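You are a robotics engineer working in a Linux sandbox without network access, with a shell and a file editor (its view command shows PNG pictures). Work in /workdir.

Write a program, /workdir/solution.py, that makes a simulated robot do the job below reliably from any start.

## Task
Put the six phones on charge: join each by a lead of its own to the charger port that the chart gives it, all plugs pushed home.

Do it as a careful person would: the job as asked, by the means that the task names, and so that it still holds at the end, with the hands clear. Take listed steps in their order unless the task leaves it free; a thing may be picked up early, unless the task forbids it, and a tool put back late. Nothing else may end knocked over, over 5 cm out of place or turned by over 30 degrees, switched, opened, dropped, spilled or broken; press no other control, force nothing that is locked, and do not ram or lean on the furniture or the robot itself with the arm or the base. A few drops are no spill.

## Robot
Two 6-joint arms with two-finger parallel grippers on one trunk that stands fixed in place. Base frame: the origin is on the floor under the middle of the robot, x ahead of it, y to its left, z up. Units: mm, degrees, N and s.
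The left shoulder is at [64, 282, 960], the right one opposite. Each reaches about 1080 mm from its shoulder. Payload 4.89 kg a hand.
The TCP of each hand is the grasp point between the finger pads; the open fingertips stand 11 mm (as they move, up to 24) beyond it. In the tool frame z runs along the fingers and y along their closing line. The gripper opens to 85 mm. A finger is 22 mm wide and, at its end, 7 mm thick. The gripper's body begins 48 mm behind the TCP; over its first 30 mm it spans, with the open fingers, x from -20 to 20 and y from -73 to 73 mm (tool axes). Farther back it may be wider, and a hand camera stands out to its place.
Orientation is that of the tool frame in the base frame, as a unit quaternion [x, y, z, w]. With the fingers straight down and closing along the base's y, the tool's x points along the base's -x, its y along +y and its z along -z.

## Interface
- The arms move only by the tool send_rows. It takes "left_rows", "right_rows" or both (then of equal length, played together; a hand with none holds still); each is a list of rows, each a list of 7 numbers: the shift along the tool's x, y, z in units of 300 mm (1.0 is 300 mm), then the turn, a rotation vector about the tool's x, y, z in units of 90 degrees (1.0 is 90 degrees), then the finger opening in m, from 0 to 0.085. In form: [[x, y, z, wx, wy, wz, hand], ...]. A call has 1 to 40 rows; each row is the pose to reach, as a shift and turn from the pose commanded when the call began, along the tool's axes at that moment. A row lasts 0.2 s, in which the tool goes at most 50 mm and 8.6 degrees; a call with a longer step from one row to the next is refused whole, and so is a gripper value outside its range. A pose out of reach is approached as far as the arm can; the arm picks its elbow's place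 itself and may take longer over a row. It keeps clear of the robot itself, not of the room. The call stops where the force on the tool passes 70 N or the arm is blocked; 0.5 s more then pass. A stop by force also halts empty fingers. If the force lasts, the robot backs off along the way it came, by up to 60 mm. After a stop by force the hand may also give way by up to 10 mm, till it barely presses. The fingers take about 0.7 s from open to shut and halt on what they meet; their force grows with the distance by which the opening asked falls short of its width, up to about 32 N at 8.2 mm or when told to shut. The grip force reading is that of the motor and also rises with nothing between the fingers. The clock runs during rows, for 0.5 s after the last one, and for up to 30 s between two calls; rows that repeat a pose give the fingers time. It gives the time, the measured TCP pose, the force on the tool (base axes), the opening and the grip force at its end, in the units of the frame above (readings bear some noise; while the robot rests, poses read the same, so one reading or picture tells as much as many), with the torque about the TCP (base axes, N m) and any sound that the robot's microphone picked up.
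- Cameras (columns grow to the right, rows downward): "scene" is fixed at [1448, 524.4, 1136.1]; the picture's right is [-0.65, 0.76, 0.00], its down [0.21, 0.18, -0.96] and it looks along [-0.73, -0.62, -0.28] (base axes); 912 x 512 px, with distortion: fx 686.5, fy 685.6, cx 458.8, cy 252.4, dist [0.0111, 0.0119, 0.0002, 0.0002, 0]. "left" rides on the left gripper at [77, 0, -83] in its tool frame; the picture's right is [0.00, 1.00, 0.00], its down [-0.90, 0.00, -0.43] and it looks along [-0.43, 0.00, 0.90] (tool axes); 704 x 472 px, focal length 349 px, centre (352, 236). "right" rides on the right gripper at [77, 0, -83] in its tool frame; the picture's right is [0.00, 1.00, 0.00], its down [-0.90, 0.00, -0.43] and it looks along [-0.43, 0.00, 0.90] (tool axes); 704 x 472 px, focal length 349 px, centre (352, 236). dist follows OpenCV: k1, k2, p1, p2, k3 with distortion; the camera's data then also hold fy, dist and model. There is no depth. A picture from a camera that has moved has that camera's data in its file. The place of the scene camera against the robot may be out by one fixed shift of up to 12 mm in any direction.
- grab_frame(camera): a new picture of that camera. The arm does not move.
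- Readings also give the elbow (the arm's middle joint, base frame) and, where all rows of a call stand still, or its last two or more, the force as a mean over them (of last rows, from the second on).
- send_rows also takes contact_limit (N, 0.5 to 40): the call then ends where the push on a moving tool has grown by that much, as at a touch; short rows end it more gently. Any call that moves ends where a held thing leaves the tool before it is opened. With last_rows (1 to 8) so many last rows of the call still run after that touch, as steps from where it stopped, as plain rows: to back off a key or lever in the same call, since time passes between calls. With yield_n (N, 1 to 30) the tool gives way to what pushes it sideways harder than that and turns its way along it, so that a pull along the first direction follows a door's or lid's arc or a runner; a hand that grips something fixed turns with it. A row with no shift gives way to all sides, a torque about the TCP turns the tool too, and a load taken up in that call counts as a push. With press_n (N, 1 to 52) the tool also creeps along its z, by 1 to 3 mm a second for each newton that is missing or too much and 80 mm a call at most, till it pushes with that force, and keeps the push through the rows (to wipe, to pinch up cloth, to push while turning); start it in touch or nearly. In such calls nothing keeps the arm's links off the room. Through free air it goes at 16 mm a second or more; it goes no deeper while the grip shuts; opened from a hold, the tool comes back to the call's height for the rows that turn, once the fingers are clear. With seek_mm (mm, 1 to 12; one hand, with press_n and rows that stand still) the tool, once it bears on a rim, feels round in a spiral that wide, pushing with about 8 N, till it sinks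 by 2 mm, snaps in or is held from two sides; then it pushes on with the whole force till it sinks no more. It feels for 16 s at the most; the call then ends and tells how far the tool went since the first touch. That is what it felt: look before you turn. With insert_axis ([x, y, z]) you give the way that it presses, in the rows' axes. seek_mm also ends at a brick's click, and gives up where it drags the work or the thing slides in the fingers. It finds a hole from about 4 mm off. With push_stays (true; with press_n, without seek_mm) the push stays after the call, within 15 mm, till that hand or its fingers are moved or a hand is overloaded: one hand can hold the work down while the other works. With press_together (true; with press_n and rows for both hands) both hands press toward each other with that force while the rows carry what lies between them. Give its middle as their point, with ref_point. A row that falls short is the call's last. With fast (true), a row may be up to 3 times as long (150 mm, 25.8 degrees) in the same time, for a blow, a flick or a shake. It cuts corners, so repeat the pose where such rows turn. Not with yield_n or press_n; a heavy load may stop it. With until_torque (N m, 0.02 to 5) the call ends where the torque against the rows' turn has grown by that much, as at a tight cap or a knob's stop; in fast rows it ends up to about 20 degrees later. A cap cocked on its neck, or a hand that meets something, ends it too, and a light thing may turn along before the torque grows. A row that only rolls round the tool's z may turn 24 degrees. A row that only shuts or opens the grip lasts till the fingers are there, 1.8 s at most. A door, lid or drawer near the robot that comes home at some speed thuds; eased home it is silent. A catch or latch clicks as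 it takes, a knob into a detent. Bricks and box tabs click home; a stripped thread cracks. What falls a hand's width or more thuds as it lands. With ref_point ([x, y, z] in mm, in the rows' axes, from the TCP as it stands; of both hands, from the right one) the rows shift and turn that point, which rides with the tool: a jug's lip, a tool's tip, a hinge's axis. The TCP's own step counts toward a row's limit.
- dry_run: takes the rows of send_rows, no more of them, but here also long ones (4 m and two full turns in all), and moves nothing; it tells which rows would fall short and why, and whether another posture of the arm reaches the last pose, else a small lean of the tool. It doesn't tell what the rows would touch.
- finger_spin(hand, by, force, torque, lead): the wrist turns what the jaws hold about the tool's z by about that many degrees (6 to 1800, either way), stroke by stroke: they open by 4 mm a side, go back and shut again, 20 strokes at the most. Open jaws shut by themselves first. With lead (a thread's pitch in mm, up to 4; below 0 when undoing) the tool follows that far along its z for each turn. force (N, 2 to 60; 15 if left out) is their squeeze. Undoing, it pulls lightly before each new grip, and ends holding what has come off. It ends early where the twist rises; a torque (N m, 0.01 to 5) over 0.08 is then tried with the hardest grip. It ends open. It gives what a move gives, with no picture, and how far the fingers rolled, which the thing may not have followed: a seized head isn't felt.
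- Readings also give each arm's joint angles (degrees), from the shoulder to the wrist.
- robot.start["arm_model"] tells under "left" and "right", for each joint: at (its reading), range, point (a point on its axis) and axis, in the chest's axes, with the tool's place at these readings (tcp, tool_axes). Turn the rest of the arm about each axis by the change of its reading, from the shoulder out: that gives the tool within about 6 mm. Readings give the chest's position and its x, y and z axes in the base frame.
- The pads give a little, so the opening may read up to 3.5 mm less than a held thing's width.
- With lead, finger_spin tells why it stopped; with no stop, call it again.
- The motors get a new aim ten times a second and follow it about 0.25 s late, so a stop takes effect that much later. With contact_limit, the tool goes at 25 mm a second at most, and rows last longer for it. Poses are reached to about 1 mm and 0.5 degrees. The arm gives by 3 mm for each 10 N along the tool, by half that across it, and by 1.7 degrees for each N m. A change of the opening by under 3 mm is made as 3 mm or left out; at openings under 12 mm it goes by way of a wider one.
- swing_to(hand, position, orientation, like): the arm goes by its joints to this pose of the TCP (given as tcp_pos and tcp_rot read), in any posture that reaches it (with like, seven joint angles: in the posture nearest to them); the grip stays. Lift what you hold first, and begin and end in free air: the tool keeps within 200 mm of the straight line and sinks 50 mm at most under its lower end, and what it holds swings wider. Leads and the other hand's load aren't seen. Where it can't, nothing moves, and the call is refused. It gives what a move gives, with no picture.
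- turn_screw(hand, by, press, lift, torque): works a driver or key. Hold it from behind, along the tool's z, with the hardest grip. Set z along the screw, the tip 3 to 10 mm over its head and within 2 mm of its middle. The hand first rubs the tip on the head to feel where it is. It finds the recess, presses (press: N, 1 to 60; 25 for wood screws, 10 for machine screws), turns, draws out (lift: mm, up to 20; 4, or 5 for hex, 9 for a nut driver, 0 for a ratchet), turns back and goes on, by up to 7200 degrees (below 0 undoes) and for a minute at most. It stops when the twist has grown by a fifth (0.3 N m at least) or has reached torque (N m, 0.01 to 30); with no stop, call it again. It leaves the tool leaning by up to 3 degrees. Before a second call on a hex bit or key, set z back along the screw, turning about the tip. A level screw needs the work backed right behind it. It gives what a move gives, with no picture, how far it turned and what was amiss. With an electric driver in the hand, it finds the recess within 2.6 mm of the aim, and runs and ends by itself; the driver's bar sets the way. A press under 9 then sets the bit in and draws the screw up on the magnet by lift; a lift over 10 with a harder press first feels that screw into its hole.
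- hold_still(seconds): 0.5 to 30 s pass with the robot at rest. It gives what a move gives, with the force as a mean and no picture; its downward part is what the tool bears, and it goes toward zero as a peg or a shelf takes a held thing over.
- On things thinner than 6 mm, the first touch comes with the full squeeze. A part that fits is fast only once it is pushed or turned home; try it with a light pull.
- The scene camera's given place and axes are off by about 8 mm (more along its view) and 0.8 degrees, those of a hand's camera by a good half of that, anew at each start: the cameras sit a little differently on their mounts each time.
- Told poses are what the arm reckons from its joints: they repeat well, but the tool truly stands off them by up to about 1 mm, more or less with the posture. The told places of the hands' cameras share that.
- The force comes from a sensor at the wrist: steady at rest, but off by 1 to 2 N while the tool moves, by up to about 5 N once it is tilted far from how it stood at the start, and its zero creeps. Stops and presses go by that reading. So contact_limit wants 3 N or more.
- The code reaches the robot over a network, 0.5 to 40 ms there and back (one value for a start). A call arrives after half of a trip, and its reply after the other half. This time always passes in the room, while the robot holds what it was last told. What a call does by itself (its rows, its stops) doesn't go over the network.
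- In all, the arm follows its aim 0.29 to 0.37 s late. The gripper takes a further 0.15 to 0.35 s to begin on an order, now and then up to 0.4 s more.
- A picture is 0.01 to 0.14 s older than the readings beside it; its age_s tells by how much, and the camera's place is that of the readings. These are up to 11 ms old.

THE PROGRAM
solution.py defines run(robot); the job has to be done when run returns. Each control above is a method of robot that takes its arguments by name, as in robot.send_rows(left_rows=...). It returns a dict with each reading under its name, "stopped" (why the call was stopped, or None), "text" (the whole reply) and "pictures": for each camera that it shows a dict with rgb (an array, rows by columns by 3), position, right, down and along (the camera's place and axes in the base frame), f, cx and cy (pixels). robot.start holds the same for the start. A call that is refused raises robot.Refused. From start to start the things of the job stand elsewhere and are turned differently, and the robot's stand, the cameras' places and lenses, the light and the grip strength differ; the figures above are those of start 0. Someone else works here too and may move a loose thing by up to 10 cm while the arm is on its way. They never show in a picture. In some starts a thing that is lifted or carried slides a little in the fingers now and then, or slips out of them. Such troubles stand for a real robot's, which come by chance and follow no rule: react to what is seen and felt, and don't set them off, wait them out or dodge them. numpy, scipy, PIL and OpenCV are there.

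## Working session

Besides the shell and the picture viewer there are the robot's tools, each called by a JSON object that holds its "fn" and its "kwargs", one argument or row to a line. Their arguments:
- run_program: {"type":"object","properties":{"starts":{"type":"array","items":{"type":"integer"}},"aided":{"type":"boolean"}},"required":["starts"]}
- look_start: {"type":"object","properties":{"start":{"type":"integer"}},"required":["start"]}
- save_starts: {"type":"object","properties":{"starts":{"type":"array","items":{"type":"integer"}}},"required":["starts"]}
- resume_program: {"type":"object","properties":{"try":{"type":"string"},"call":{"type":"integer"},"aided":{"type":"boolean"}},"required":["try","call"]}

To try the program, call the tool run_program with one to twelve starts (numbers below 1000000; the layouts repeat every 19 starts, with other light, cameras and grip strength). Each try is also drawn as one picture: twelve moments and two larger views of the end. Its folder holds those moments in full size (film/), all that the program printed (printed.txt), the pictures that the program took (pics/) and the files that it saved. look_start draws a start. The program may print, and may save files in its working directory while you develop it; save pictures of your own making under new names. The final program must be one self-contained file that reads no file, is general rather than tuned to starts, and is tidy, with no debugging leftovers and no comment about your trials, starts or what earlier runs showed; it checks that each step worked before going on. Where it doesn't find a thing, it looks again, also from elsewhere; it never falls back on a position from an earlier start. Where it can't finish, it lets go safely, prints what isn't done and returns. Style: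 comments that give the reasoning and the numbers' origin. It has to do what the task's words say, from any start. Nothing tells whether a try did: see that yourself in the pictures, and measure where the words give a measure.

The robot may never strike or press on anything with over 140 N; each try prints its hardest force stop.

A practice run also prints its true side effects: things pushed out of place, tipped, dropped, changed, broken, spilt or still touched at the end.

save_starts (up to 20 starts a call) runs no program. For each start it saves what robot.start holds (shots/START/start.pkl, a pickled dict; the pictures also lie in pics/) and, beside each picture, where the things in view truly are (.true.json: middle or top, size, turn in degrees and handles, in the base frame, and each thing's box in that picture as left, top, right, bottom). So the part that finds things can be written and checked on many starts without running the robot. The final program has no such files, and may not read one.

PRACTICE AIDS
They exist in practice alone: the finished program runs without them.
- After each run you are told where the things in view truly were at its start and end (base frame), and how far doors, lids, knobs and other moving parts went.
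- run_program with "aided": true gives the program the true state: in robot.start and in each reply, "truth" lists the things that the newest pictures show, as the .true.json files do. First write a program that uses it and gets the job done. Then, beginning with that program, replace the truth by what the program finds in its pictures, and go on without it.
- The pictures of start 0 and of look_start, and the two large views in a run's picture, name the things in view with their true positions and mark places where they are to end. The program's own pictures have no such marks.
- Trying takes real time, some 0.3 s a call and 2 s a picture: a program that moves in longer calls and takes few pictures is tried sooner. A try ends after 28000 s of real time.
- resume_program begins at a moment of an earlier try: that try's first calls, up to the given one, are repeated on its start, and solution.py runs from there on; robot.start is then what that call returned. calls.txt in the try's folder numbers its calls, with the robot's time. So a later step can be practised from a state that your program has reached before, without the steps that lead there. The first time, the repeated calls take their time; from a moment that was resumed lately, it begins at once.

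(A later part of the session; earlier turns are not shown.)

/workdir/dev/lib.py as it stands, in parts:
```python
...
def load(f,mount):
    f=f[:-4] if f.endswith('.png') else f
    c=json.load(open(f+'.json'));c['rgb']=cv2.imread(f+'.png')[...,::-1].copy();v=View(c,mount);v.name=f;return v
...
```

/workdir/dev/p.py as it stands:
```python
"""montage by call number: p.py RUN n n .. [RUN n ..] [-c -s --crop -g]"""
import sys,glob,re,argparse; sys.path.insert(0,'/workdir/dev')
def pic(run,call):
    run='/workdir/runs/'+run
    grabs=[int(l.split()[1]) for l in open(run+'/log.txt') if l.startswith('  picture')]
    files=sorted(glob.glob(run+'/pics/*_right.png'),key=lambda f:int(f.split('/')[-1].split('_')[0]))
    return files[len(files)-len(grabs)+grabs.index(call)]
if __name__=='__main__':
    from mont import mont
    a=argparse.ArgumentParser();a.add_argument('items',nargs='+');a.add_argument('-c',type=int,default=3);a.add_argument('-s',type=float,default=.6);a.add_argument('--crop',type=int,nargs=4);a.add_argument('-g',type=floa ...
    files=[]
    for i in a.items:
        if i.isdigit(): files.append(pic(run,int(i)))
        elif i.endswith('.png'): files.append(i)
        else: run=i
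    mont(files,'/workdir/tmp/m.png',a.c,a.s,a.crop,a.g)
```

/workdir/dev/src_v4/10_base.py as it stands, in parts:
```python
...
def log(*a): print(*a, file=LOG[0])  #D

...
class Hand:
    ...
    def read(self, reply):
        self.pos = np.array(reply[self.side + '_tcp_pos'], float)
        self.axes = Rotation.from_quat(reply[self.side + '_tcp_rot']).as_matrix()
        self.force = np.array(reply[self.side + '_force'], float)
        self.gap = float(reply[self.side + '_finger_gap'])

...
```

```bash
cd /workdir; cat > dev/lag.py <<'E'
import sys,glob,pickle,numpy as np,re
np.set_printoptions(suppress=True,precision=0,linewidth=200)
def mid(p):
    L=24 if p[0]=='wide' else 22
    return p[1]+L/2*np.array([np.cos(np.radians(p[2])),np.sin(np.radians(p[2])),0])
for run in sys.argv[1:]:
  for d in sorted(glob.glob('runs/%s_*'%run)):
    S=[pickle.load(open(f,'rb')) for f in sorted(glob.glob(d+'/state_*.pkl'),key=lambda f:int(re.findall(r'state_(\d+)',f)[0]))]
    for k in range(len(S)-2):
        a,b,c=S[k],S[k+1],S[k+2]
        for i,e in enumerate(b['ends']):
            if e[3] is not None and b['ends'][e[2]][3] is None and (i>=len(a['ends']) or a['ends'][i][3] is None):
                h=b['holes'][e[3][0]]; P=h[2].copy(); P[1]=b['station'][0][1]
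                t0=b['ends'][e[2]][0]; t1=c['ends'][e[2]]
                own=mid(a['ends'][i][0])[:2]-P[:2] if i<len(a['ends']) else None
                after=None
                txt=open(d+'/log.txt').read().split('-- state %d\n'%b['n'])[1].split('-- state')[0]
                m=re.search(r'===== (\w+)\(([-\d]+),([-\d]+),([-\d]+) q([\d.]+)',txt)
                m2=re.search(r'close (\w+)\(([-\d]+),([-\d]+),([-\d]+) q([\d.]+)([^)]*)',txt)
                f=lambda m: m and (int(m[2])-round(P[0]),int(m[3])-round(P[1]),int(m[4]),float(m[5]))
                print(d[5:],h[0][:7],'held from',own,'twin',mid(t0)[:2]-P[:2],round(t0[2]),'->',f(m2), m2 and m2[6])
E
python dev/lag.py 027 028 029
```

```text
027_start0 port 1 held from None twin [-27.  50.] 86 -> (-30, 41, 107, 0.74) 
027_start0 port 3 held from [115.  92.] twin [122.  40.] 140 -> (118, 42, 142, 0.72) 
027_start10 port 1 held from None twin [-26.  36.] 105 -> (-26, 37, 104, 0.75) 
027_start10 port 3 held from [125.  36.] twin [ 76. 102.] 78 -> (69, 72, 143, 0.7)  z744.2 t9.0
027_start2 port 1 held from None twin [-35.  97.] 127 -> (-37, 76, 114, 0.62) 
027_start2 port 3 held from [155. 102.] twin [132.  57.] 91 -> (124, 53, 143, 0.71) 
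027_start2 port 4 held from [ 2. 96.] twin [-36. 104.] 78 -> (-36, 103, 75, 0.73) 
027_start2 port 2 held from [-4. 46.] twin [-41.  51.] 71 -> (-43, 51, 77, 0.68) 
027_start2 port 6 held from [-50.  73.] twin [-87.  67.] 97 -> (-85, 62, 65, 0.74) 
027_start5 port 1 held from None twin [-14.  50.] 115 -> (-14, 48, 119, 0.75) 
027_start5 port 3 held from [137.  58.] twin [113. 100.] 89 -> (96, 81, 118, 0.69) 
027_start5 port 4 held from [ 5. 72.] twin [-32.  77.] 102 -> (-33, 74, 106, 0.74) 
027_start5 port 2 held from [-3. 62.] twin [-40.  69.] 78 -> (-40, 68, 67, 0.58) 
027_start5 port 6 held from [-63.  46.] twin [-101.   51.] 82 -> (-99, 48, 67, 0.71) 
028_start0 port 3 held from [115.  41.] twin [69. 50.] 87 -> (68, 31, 122, 0.73) 
028_start0 port 1 held from [-0. 71.] twin [36. 21.] 118 -> (33, 12, 115, 0.64) 
028_start1 port 3 held from None twin [125.  48.] 90 -> (123, 24, 135, 0.76) 
028_start1 port 1 held from [  5. 106.] twin [55. 84.] 180 -> (76, 47, 157, 0.77) 
028_start1 port 4 held from [26. 48.] twin [-9. 63.] 60 -> (-12, 59, 84, 0.76) 
028_start1 port 2 held from [-45.  65.] twin [-65.  72.] 47 -> (-79, 50, 50, 0.6) 
028_start1 port 6 held from [-37.  40.] twin [-75.  38.] 93 -> (-73, 35, 74, 0.75) 
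028_start10 port 3 held from None twin [69. 36.] 105 -> (70, 36, 118, 0.75) 
028_start10 port 1 held from [29. 36.] twin [-16.  48.] 84 -> (-20, 38, 100, 0.7) 
028_start10 port 4 held from [ 2. 49.] twin [-36.  44.] 96 -> (-34, 43, 98, 0.74) 
028_start10 port 2 held from [-23.  81.] twin [-61.  78.] 94 -> (-61, 78, 96, 0.58) 
028_start4 port 3 held from [92. 92.] twin [ 59. 112.] 58 -> (56, 109, 195, 0.74) 
028_start4 port 1 held from [96. 53.] twin [79. 31.] 99 -> (69, 32, 114, 0.76) 
028_start4 port 4 held from [-4. 53.] twin [-39.  62.] 79 -> (-39, 62, 80, 0.75) 
028_start4 port 2 held from [-17.  51.] twin [-66.  61.] 103 -> (-66, 50, 61, 0.58) 
028_start4 port 6 held from [-57. 110.] twin [-93.  95.] 110 -> (-92, 88, 47, 0.73) 
029_start0 port 2 held from None twin [-50.  42.] 92 -> (-52, 41, 99, 0.74) 
029_start0 port 3 held from [114.  41.] twin [70. 50.] 87 -> (65, 21, 112, 0.5)  z747.1 t19.4
029_start0 port 1 held from [28. 83.] twin [50. 38.] 131 -> (21, 21, 81, 0.53)  z751.7 t-48.0
029_start10 port 2 held from None twin [-60.  78.] 94 -> (-60, 75, 73, 0.74) 
029_start10 port 3 held from [107.  46.] twin [70. 36.] 105 -> (68, 35, 127, 0.71) 
029_start10 port 1 held from [27. 43.] twin [-4. 60.] 86 -> (3, 72, 83, 0.34)  z763.9 t-10.3
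029_start3 port 2 held from None twin [-60.  83.] 88 -> (-60, 81, 69, 0.72) 
029_start3 port 3 held from [110.  85.] twin [ 73. 125.] 77 -> (-7, 73, 71, 0.74) 
029_start3 port 4 held from [ 1. 58.] twin [-36.  52.] 99 -> (-38, 51, 110, 0.74) 
029_start3 port 6 held from [-43. 128.] twin [-78. 111.] 114 -> (-79, 101, 52, 0.72) 
029_start3 port 5 held from [-25.  74.] twin [-62.  69.] 95 -> (-62, 66, 80, 0.67) 
029_start6 port 2 held from None twin [-69.  96.] 85 -> (-70, 91, 57, 0.72) 
029_start6 port 3 held from [128.  51.] twin [89. 53.] 86 -> (84, 52, 144, 0.75) 
029_start6 port 1 held from [ 42. 146.] twin [  4. 144.] 92 -> (-16, 143, 359, 0.7) 
```

```bash
cd /workdir
cat > dev/st.py <<'E'
import sys,glob,re
for run in sys.argv[1:]:
  for d in sorted(glob.glob('runs/%s_*'%run)):
    for blk in open(d+'/log.txt').read().split('-- state ')[1:]:
        m=re.search(r'take (\S+) q([\d.]+)([^)]*)\) (\S+) (\S+) (\S+)',blk)
        if not m: continue
        s=''
        for l in blk.splitlines():
            w=l.split()
            if not w: continue
            if w[0]=='hold': s+=' z%s g%s'%(re.sub(r'[\[\]]',' ',l).split()[3],w[-1])
            if w[0]=='level': s+=' L%s'%w[-1]
            if w[0]=='insert': s+=' |'
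            if w[0]=='try': s+='t'
            if w[0]=='rock': s+='r'
            if w[0]=='SEATED': s+=' OK'
            if w[0]=='TROUBLE': s+=' '+' '.join(w[1:])[:44]
        if s.endswith('|t OK') and s.count('|')==1 and 'L' not in s and m[6] in '02' and not m[3]: clean=globals().get('clean',0)+1; continue
        print(d[5:].replace('start',''),blk.split()[0],m[1][:2],m[2]+m[3],m[4],m[5],m[6],s)
print('clean first-poke',clean)
E
python dev/st.py 027 028 029
```

```text
027_0 21 wb 0.71 0 15 4  z20.3 g16.3 |ttttrr OK
027_0 109 ww 0.67 -15 15 8  z22.3 g16.3 L3.8 |t OK
027_0 132 sw 0.72 0 -20 0  z31.6 g12.0 L4.4 |t OK
027_10 21 wb 0.72 -5 15 4  z20.2 g16.0 |ttttttr OK
027_10 56 sb 0.75 0 0 0  z22.1 g12.0 |tt OK
027_10 120 ww 0.73 0 15 2  z20.5 g16.0 |tr OK
027_10 140 sw 0.70 z744.2 t9.0 -5 0 6  the fingers closed to 0.0 mm on the small pl
027_10 153 sw 0.72 0 -15 2  z28.9 g12.3 L-2.9 the fingers are 0.0 mm apart with the small 
027_10 171 sw 0.47 z775.4 t-5.8 0 5 0  z22. g12.9 L-0.8 |trrrrrr L2.1 |trrrrrr the small plug has slid back between the fin
027_2 21 wb 0.73 0 0 6  z22.7 g16.4 |ttttttttt OK
027_2 83 ww 0.73 z746.3 t0.0 -20 30 8  the fingers closed to 0.0 mm on the wide plu
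027_2 148 ww 0.72 -5 25 4  z19.8 g16.4 L2.1 |t OK
027_2 171 sw 0.71 0 -10 2  z26.7 g12.0 L0.9 |t OK
027_2 254 ww 0.50 z745.0 t-8.7 -20 5 0  the fingers closed to 0.0 mm on the wide plu
027_2 267 ww 0.60 0 0 0  z21.1 g16.0 L-0.2 |t OK
027_5 21 wb 0.73 -5 10 10  z23.5 g16.4 L3.3 |t OK
027_5 63 ww 0.72 -10 30 6  z20.2 g16.4 |tt |t |t the plug does not go into port 3
027_5 105 ww 0.73 -15 30 6  z20.2 g16.4 |tt |t |t the plug does not go into port 3
027_5 147 ww 0.72 -15 30 8  z20.5 g16.4 |tt |t |t the plug does not go into port 3
027_5 201 ww 0.70 -10 15 6  z21.4 g16.4 |ttrr OK
027_5 225 sw 0.69 0 0 8  the fingers closed to 0.0 mm on the small pl
027_5 238 sw 0.73 0 -15 2  z28.6 g11.9 L2.9 |t OK
027_5 329 sw 0.58 0 0 0  z21.8 g11.9 L0.1 |t OK
028_0 32 wb 0.70 0 15 4  z20.2 g16.0 L1.6 |t OK
028_0 56 sb 0.73 -5 0 0  z21.9 g12.0 |tttr OK
028_0 94 ww 0.61 -15 30 8  the fingers closed to 0.0 mm on the wide plu
028_0 119 ww 0.59 -5 15 8  z22.9 g16.3 L4.1 |tttr OK
028_0 172 sw 0.50 0 -20 0  the fingers closed to 16.0 mm on the small p
028_0 188 sw 0.50 z745.6 t-11.1 0 -10 0  the fingers closed to 16.0 mm on the small p
028_0 215 sw 0.54 5 -10 0  the fingers closed to 16.0 mm on the small p
028_0 231 sw 0.52 0 -10 0  the fingers closed to 16.0 mm on the small p
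028_0 258 sw 0.52 z750.7 t-14.0 0 5 2  the fingers closed to 0.0 mm on the small pl
028_1 21 wb 0.73 -10 20 4  z20.6 g16.0 L1.5 |ttt OK
028_1 51 sb 0.76 0 -20 0  z30.9 g12.0 L2.2 |tttr OK
028_1 103 ww 0.59 -10 -25 4  z32.2 g16.4 L1.9 |tttttttttt L1.1 |tttr OK
028_1 171 sw 0.77 5 -20 2  z30.7 g12.0 L1.8 |tttr OK
028_1 241 sb 0.76 0 0 0  z21.9 g12.0 |tttrrrrrrrr L0.2 |tttr OK
028_1 292 ww 0.63 0 0 0  z24.4 g16.0 |tttrr OK
028_1 320 sw 0.60 0 0 0  z22.1 g12.0 L0.1 |tttr OK
028_1 410 sw 0.56 0 0 0  z21.4 g12.0 L-0.1 |tttr OK
028_10 21 wb 0.71 0 5 6  z22.4 g16.5 L1.7 |ttt OK
028_10 51 sb 0.75 0 0 0  z22.2 g12.0 |tttr OK
028_10 130 ww 0.72 -5 15 2  z19.7 g16.0 |tttr OK
028_10 156 sw 0.70 0 0 0  z21.7 g12.0 |tttr OK
028_10 222 sb 0.74 0 0 0  z21.7 g12.0 |tttr OK
028_10 248 ww 0.54 0 0 0  z21.3 g16.0 L0.3 |tttr OK
028_10 278 sw 0.58 0 0 0  z22.1 g12.0 L0.5 |tttr OK
028_4 32 wb 0.73 0 0 0  z21.3 g15.9 |tttr OK
028_4 58 sb 0.74 0 0 0  z21.5 g12.0 |tttttr OK
028_4 117 ww 0.68 -20 30 2  z19.9 g15.9 L1.9 |tttr OK
028_4 147 sw 0.76 0 0 10  the fingers closed to 0.0 mm on the small pl
028_4 160 sw 0.76 10 -15 8  the fingers closed to 0.0 mm on the small pl
028_4 184 sw 0.74 -5 5 4  z22.3 g12.0 L0.8 |ttttttr OK
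028_4 263 sb 0.75 0 0 0  z21.6 g12.0 |tttr OK
028_4 289 ww 0.58 0 0 0  something lies beside the wide plug
028_4 301 ww 0.52 0 -20 4  something lies beside the wide plug
028_4 324 ww 0.64 0 0 0  z21.2 g15.9 |tttr OK
028_4 350 sw 0.58 0 0 0  something lies beside the small plug
028_4 373 sw 0.60 0 0 0  z24.8 g12.0 L0.3 |tttr OK
028_4 435 sb 0.73 0 0 0  z22. g12.0 |ttt OK
028_4 481 sw 0.67 0 0 0  z22. g12.0 |tttttr OK
029_0 59 wb 0.70 0 15 4  z20.2 g16.3 L1.8 |t OK
029_0 104 sb 0.73 0 -5 0  the fingers closed to 0.0 mm on the small pl
029_0 160 ww 0.59 -15 25 8  z21. g16.3 L3.9 |t OK
029_0 205 sw 0.73 -20 15 6  z23.6 g12.0 L-2.2 the fingers are 0.0 mm apart with the small 
029_0 242 sw 0.45 z745.7 t11.7 15 10 0  the right hand was held up at [861. 56. 866.
029_10 59 wb 0.71 0 5 6  z22.4 g16.5 L1.9 |t OK
029_10 176 ww 0.72 -5 15 4  z20.1 g16.5 L1.4 |t OK
029_10 236 sw 0.47 z743.5 t5.5 0 0 0  the fingers closed to 2.5 mm on the small pl
029_10 264 sw 0.50 z743.7 t6.2 0 0 0  the fingers closed to 3.9 mm on the small pl
029_3 59 wb 0.71 z743.7 t4.3 0 10 2  z21.2 g16.0 L1.5 |t OK
029_3 270 ww 0.52 -5 15 4  something lies beside the wide plug
029_3 369 ww 0.65 -10 15 10  z22. g16.4 L3.1 |t OK
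029_6 97 ww 0.72 -15 30 2  z19.3 g16.4 L2.6 |t OK
029_6 120 sw 0.70 0 10 0  the right hand was held up at [886. -1. 866.
029_6 129 sw 0.70 0 10 0  the right hand was held up at [886. -2. 866.
029_6 149 sw 0.66 -5 10 0  the right hand was held up at [874. 41. 862.
029_6 158 sw 0.66 -5 10 0  the right hand was held up at [874. 42. 862.
029_6 178 sw 0.73 -5 10 0  the right hand was held up at [867. 51. 862.
029_6 187 sw 0.73 -10 10 0  the right hand was held up at [861. 47. 870.
029_6 220 sw 0.74 -10 10 0  z22. g12.1 the right hand was held up at [892. -48. 857
clean first-poke 44
```

```bash
cd /workdir; grep -h "stopped\|slip" runs/0[12]*/log.txt | sed 's/.* t [0-9.]* //' | sed 's/[0-9.]\+/N/g' | sort | uniq -c | sort -rn | head; echo; awk '/-- state 153/,/TROUBLE/' runs/027_start10/log.txt | tail -22 | cut -c1-190; echo;  awk '/-- state 205/,/TROUBLE/' runs/029_start0/log.txt | tail -22 | cut -c1-190
```

```text
    227 stopped in row N (right hand): the force on the tool changed by as muc 
     10 stopped in row N (right hand): the held thing left the tool; the comma 
      8 stopped in row N (right hand): the force on the tool changed by as mu 
      5 stopped in row N (right hand): the force on the t 
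      3 stopped in row N (right hand): the force on the to 
      2 TROUBLE the wide plug is caught under something, or has slipped

    r 5 aim [803.1 -47.9 855. ] at [803.  -48.3 854.9] F [ 0.3 -0.4  0.2] gap 85.1 t 280.6  
  picture 157
    r 4 aim [901.3  -3.6 865.8] at [901.1  -3.4 865.2] F [-0.2 -0.4 -0.5] gap 85.1 t 282.2  
  picture 159
close sw(916,4,144 q0.72)
   truth small white plug [ 2.3 -0.  -1. ] 145.0 tilt 5
take sw(916,4,144 q0.72) 0 -15 2
    r 9 aim [890.9  -0.2 811.8] at [891.1  -0.  812.2] F [ 0.3 -0.4 -0.4] gap 0.0 t 285.1  
    r 14 aim [908.3   8.5 778. ] at [907.6   8.6 777.4] F [ 0.1 -1.2 -0.9] gap 0.0 t 288.5  
  entry -16 [-0.7  0.1 -0.6]
    r 1 aim [908.1   8.6 777.8] at [907.7   8.6 777.6] F [ 0.3 -1.2 -0.8] gap 19.9 t 289.9  
    r 5 aim [908.3   8.5 769.5] at [909.3   8.5 769.8] F [-0.4 -0.9 -0.3] gap 19.9 t 291.6  
    r 1 aim [909.3   8.5 769.8] at [909.3   8.5 769.8] F [-0.8 -1.1 -0.6] gap 12.3 t 292.8  
hold [-12.1  -0.   28.9] 12.3
    r 5 aim [888.9   8.5 855.8] at [888.6   9.  855.3] F [ 0.2 -1.1 -0.8] gap 12.3 t 297.0  
    r 12 aim [834.  -93.1 827.2] at [833.8 -93.  826.8] F [ 0.4 -0.7 -0.3] gap 12.3 t 300.1  
  picture 167
   in hand before level [ 1.  -2.6  0.1] 97.0 71 [790.0, 806.0]
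    r 13 aim [833.9 -93.  827.1] at [834.1 -92.7 814.1] F [-6.  -1.8 30.8] gap 0.0 t 303.3  
level 40 -15 0 -2.9
    r 7 aim [834.  -93.1 855.8] at [833.9 -93.1 851.5] F [ 0.  -0.3 -0.4] gap 0.0 t 305.1 stopped in row 7 (right hand): the held thing left the tool; the comma 
TROUBLE the fingers are 0.0 mm apart with the small plug

  picture 209
    r 4 aim [924.8 -55.4 871.2] at [924.5 -55.6 870.7] F [0.1 0.4 0.6] gap 85.1 t 395.3  
  picture 211
close sw(951,-54,108 q0.73)
   truth small white plug [ 0.7 -0.6 -0.5] 107.0 tilt 0
take sw(951,-54,108 q0.73) -20 15 6
    r 6 aim [929.4 -66.9 810.6] at [928.8 -67.  810.8] F [ 0.5 -0.4 -0.4] gap 0.0 t 398.3  
    r 14 aim [948.6 -53.2 777. ] at [948.5 -53.4 777. ] F [ 0.1  0.  -0.9] gap 0.0 t 401.8  
  entry -16 [-0.1 -0.2  0. ]
    r 1 aim [948.5 -53.3 777. ] at [949.1 -53.3 777.8] F [ 2.2  1.  -0.1] gap 29.6 t 403.4  
    r 5 aim [948.6 -53.2 768.5] at [949.4 -53.3 771.2] F [2.9 0.6 0.9] gap 29.6 t 405.2 stopped in row 5 (right hand): the force on the tool changed by as muc 
    r 1 aim [949.4 -53.3 771.2] at [949.4 -53.3 771.3] F [2.7 0.9 0.7] gap 29.6 t 406.1  
    r 1 aim [949.4 -53.3 771.3] at [949.  -53.2 771. ] F [ 0.2 -0.3 -0.6] gap 12.0 t 407.6  
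hold [-18.7  -0.   23.6] 12.0
    r 5 aim [938.9 -53.2 856.8] at [938.5 -53.6 856.7] F [ 0.3  0.2 -1.3] gap 12.0 t 411.8  
    r 6 aim [909.6 -90.1 830.5] at [909.2 -90.6 830.2] F [ 0.   0.1 -0.3] gap 12.0 t 413.7  
  picture 220
   in hand before level [-0.1 -2.5 -1.1] 90.0 99 [798.0, 810.0]
    r 13 aim [909.5 -90.2 830.4] at [909.5 -90.4 816.6] F [-8.8 -2.7 34. ] gap 4.8 t 417.1  
level 115 15 5 -2.2
    r 7 aim [909.6 -90.1 856.8] at [909.9 -90.2 850.1] F [ 0.2 -0.2 -0.6] gap 0.0 t 419.1 stopped in row 7 (right hand): the held thing left the tool; the comma 
TROUBLE the fingers are 0.0 mm apart with the small plug
```

```bash
cd /workdir; grep -B3 -A1 "held thing left" runs/0[12]*/log.txt | cut -c1-150 | grep -v "^--" | grep -A1 -B0 "held thing\|left the" | head -0; grep -n -B2 "held thing left" runs/0[12]*/log.txt | sed 's/runs.//; s/.log.txt//' | cut -c1-135; python dev/p.py 027_start10 167 029_start0 220 -c 2 -s 1 --crop 150 150 560 472
```

```text
025_start0-211-    r 1 aim [725.9 -92.4 810.9] at [725.3 -92.3 815.3] F [-0.8  0.5 11. ] gap 0.0 t 276.1  
025_start0-212-level -30 0 deeper 2.3 corner 6.5 0.0
025_start0:213:    r 5 aim [724.9 -92.8 856.8] at [724.1 -93.4 844.1] F [-0.1 -0.4 -0.4] gap 0.0 t 277.4 stopped in row 4 (right hand):
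--
025_start0-231-    r 1 aim [743.  -54.8 777.9] at [743.5 -54.6 778.1] F [ 0.2  0.2 -0.1] gap 23.9 t 296.3  
025_start0-232-    r 5 aim [742.7 -54.9 768.4] at [743.  -55.2 769.1] F [0.2 0.1 1. ] gap 23.9 t 298.0  
025_start0:233:    r 1 aim [742.8 -55.  768.6] at [742.5 -54.9 771.9] F [0.3 0.1 2. ] gap 0.0 t 299.7 stopped in row 1 (right hand): th
--
026_start0-139-    r 9 aim [724.8 -86.4 830.2] at [724.2 -86.4 820.2] F [-0.8 -0.6  4.4] gap 12.0 t 190.4  
026_start0-140-loose: touch corner 11.4
026_start0:141:    r 13 aim [724.2 -86.4 818.4] at [724.9 -86.3 815.4] F [-0.1 -0.3  4.4] gap 8.4 t 192.3 stopped in row 3 (right hand)
--
026_start0-143-    r 1 aim [724.9 -86.3 813.6] at [725.  -86.3 815.2] F [-0.5 -0.4  3.6] gap 0.0 t 193.4  
026_start0-144-level 30 0 deeper -0.9 corner 6.4 0.0
026_start0:145:    r 4 aim [724.9 -86.6 856.8] at [724.6 -86.3 848.3] F [-0.2 -0.1 -0.1] gap 0.0 t 194.6 stopped in row 3 (right hand):
--
026_start0-176-    r 1 aim [678.6  61.1 768.7] at [678.9  61.2 768.4] F [-0.1  0.3 -1. ] gap 16.0 t 227.5  
026_start0-177-hold [-16.6  -0.   18.6] 16.0
026_start0:178:    r 5 aim [674.6  61.2 856.8] at [676.4  60.6 816.9] F [ 0.  -0.4 -1.7] gap 0.0 t 230.0 stopped in row 4 (right hand):
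--
027_start10-284-    r 13 aim [833.9 -93.  827.1] at [834.1 -92.7 814.1] F [-6.  -1.8 30.8] gap 0.0 t 303.3  
027_start10-285-level 40 -15 0 -2.9
027_start10:286:    r 7 aim [834.  -93.1 855.8] at [833.9 -93.1 851.5] F [ 0.  -0.3 -0.4] gap 0.0 t 305.1 stopped in row 7 (right hand)
--
027_start2-153-    r 1 aim [1010.   -62.6  779.7] at [1009.8  -62.8  779.8] F [-1.5  0.4  1.1] gap 32.8 t 153.0  
027_start2-154-    r 5 aim [1010.1  -62.6  770.2] at [1010.3  -62.3  770.7] F [-0.3  0.5  1.3] gap 32.8 t 154.6  
027_start2:155:    r 1 aim [1010.2  -62.5  770.3] at [1010.2  -62.1  771.4] F [-1.   0.3  1.2] gap 0.0 t 156.0 stopped in row 1 (right 
--
028_start0-179-    r 1 aim [954.9  -2.4 779.4] at [954.9  -2.6 780.2] F [ 0.1  0.1 -1.4] gap 30.8 t 192.4  
028_start0-180-    r 5 aim [955.   -2.4 770.1] at [955.7  -2.2 771.7] F [-0.1  0.3  0.9] gap 30.8 t 194.1  
028_start0:181:    r 1 aim [955.7  -2.2 771.7] at [955.7  -2.4 770.3] F [ 0.2 -0.2 -1.4] gap 0.0 t 195.3 stopped in row 1 (right hand):
--
028_start4-285-    r 1 aim [ 979.6 -138.5  776.6] at [ 979.5 -138.8  776.8] F [-0.1 -0.5 -0.7] gap 24.8 t 313.1  
028_start4-286-    r 5 aim [ 979.6 -138.3  768.1] at [ 979.8 -138.6  768.3] F [-0.6 -0.2 -0.2] gap 24.8 t 314.8  
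028_start4:287:    r 1 aim [ 979.7 -138.4  768.2] at [ 979.9 -138.7  768.1] F [-0.4  0.5  0.3] gap 0.0 t 316.2 stopped in row 1 (right 
--
029_start0-381-    r 13 aim [909.5 -90.2 830.4] at [909.5 -90.4 816.6] F [-8.8 -2.7 34. ] gap 4.8 t 417.1  
029_start0-382-level 115 15 5 -2.2
029_start0:383:    r 7 aim [909.6 -90.1 856.8] at [909.9 -90.2 850.1] F [ 0.2 -0.2 -0.6] gap 0.0 t 419.1 stopped in row 7 (right hand):
```

View /workdir/tmp/m.png

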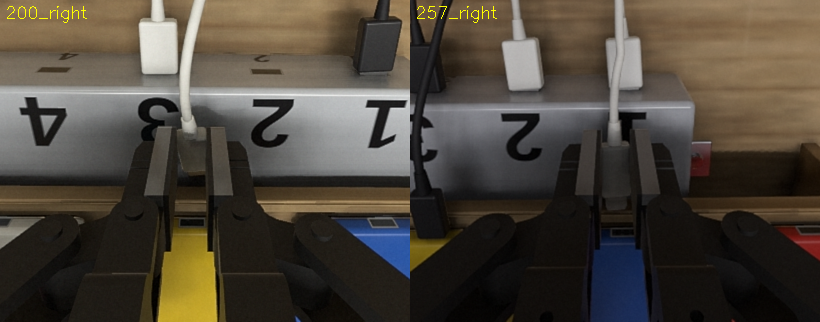

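```bash
cd /workdir; grep -n -B7 -A2 "heard: pop" runs/02[789]*/log.txt | grep -v "picture\|truth" | sed 's/runs.//; s/.log.txt//' | grep -B6 -A2 "pop" | cut -c1-200 | awk '{print}' | grep -v "gap 13\.\|gap 24" | head -50
```

```text
027_start0-263-    r 1 aim [ 833.3 -113.8  830.8] at [ 833.3 -113.5  830.4] F [-0.4  0.1  0.5] gap 20.7 t 286.8  
027_start0-264-    r 3 aim [ 833.3 -113.5  856.8] at [ 833.1 -113.7  856.1] F [-0.2  0.  -0.1] gap 20.7 t 288.1  
027_start0-265--- state 155
027_start0-266-    r 7 aim [ 808.  -106.6  856.8] at [ 808.5 -106.6  856.6] F [0.2 0.8 0.7] gap 23.9 t 290.2  
027_start0-267-    r 10 aim [ 826.8 -106.6  821.5] at [ 826.7 -105.8  820.8] F [0.2 1.  0.7] gap 23.9 t 292.9  
027_start0-270-insert phone 6 in the rack [ 983.5 -105.7  821. ] -0.16105416161606778 [-0.  3.  0.]
--
027_start10-174-    r 6 aim [1003.3   -9.5  763.3] at [1004.    -9.7  768.6] F [-0.2 -1.4  0.7] gap 0.0 t 175.1 stopped in row 6 (right hand): the force on the tool changed by as muc 
027_start10-175-  pressed -4.516505993474039
027_start10-176-    r 40 aim [939.8 -31.4 767.4] at [939.9 -31.2 768.2] F [1.3 0.2 3.1] gap 0.0 t 183.8  
027_start10-177-    r 8 aim [931.4 -34.3 772.4] at [931.4 -34.6 771. ] F [ 0.2 -0.8  0.2] gap 0.0 t 186.0  
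027_start10-178-    r 6 aim [856.  -34.5 855.8] at [856.8 -34.9 854.9] F [ 4.4 -2.2 -3. ] gap 0.0 t 187.8  
027_start10-179--- state 105
027_start10:180:    r 9 aim [ 784.2   18.3 1029. ] at [ 784.5   19.4 1030. ] F [-0.2 -0.5 -0.8] gap 85.1 t 190.3  ['heard: pop']
027_start10-182-overview [ww(943,-41,77 q0.72), sw(927,-10,89 q0.74), ww(844,5,95 q0.71), sw(806,1,94 q0.73), wb(772,-28,97 q0.70), sb(735,-33,96 q0.67), ww(705,36,80 q0.78), sw(672,32,81 q0.76)]
--
--
027_start2-325-    r 1 aim [ 833.5 -161.1  831.2] at [ 833.5 -161.1  831.3] F [ 0.   0.3 -0.1] gap 20.8 t 340.3  
027_start2-326-    r 4 aim [ 833.4 -161.1  856. ] at [ 833.7 -161.1  856.1] F [-0.2 -0.2 -0.4] gap 20.8 t 341.7  
027_start2-327--- state 194
027_start2-332-insert phone 6 in the rack [ 983.4 -156.   821.2] -0.20820710322961267 [0. 3. 0.]
--
027_start5-423-    r 1 aim [ 833.3 -113.2  829.6] at [ 832.8 -112.6  829.3] F [-0.4 -0.6 -0.9] gap 21.3 t 452.4  
027_start5-424-    r 3 aim [ 832.8 -112.6  855.7] at [ 832.8 -112.5  855.6] F [-0.6 -0.6 -1. ] gap 21.3 t 453.7  
027_start5-425--- state 261
027_start5-430-insert phone 6 in the rack [ 984.5 -107.1  820.3] -1.564431831942629 [0. 3. 0.]
--
028_start0-285-slide sw(946,-65,114 q0.65) [-61.6  23.8] -9 hand 0 -30 12
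028_start0-286-    r 5 aim [941.1 -63.9 808.7] at [940.9 -63.8 808.7] F [0.2 0.2 0.6] gap 0.0 t 311.1  
028_start0-287-    r 11 aim [948.3 -64.6 774.5] at [947.9 -64.8 773.9] F [-0.3  0.4  0.3] gap 0.0 t 314.0  
028_start0-288-  entry 0 [-0.4 -0.2 -0.6]
028_start0-289-    r 4 aim [948.3 -64.6 766.5] at [947.7 -64.9 772.1] F [-0.2  0.2  1.3] gap 0.0 t 315.4 stopped in row 4 (right hand): the force on the tool changed by as muc 
028_start0-290-  pressed -1.5639483049413456
028_start0:291:    r 40 aim [884.7 -40.1 770.9] at [885.4 -40.3 770.6] F [0.3 0.4 0.5] gap 0.0 t 324.2  ['heard: pop']
028_start0-292-    r 5 aim [881.4 -38.8 775.9] at [880.9 -38.8 775.8] F [0.5 0.5 0.5] gap 0.0 t 325.9  
028_start0-293-    r 5 aim [864.6 -38.8 856.8] at [864.7 -38.1 857.3] F [0.3 0.  0.7] gap 0.0 t 327.6  
--
028_start1-324--- state 201
028_start1-325-    r 9 aim [ 785.2  -32.3 1029.3] at [ 786.5  -32.1 1029.6] F [ 0.5 -0.3 -0.3] gap 85.2 t 362.4  
028_start1-327-overview [ww(718,-55,95 q0.66), sw(680,-60,95 q0.70), ('?', ww(855,-30,71 q0.66)), sw(809,-26,73 q0.75), wb(638,-87,92 q0.73), sb(600,-90,93 q0.72), wb(797,-80,59 q0.76), sb(763,-64,60 
028_start1-332-insert phone 6 in the rack [ 984.2 -156.8  820.3] -0.564015298822514 [0. 3. 0.]
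--
028_start10-307--- state 182
028_start10-308-    r 9 aim [ 785.2   18.7 1029. ] at [ 786.3   18.8 1029.2] F [-0.1 -0.5 -0.3] gap 84.8 t 327.1  
028_start10-310-overview [ww(843,4,95 q0.64), sw(806,2,95 q0.73), ww(705,36,80 q0.77), sw(672,32,81 q0.76), wb(773,-28,98 q0.71), sb(735,-33,96 q0.68)]
028_start10-315-insert phone 6 in the rack [ 984.  -105.   820.2] 0.35721255881707836 [0. 3. 0.]
--
028_start4-370--- state 223
028_start4-371-    r 10 aim [ 704.4  -87.1 1018.6] at [ 704.5  -87.7 1018.7] F [ 1.8  0.3 -0.8] gap 85.2 t 415.9  
028_start4-373-overview [ww(689,-135,81 q0.72), sw(651,-130,81 q0.75), ww(845,-115,102 q0.66), sw(804,-117,99 q0.77), wb(766,-124,89 q0.74), sb(731,-116,79 q0.73), wb(616,-68,109 q0.73), sb(581,-82,11
```

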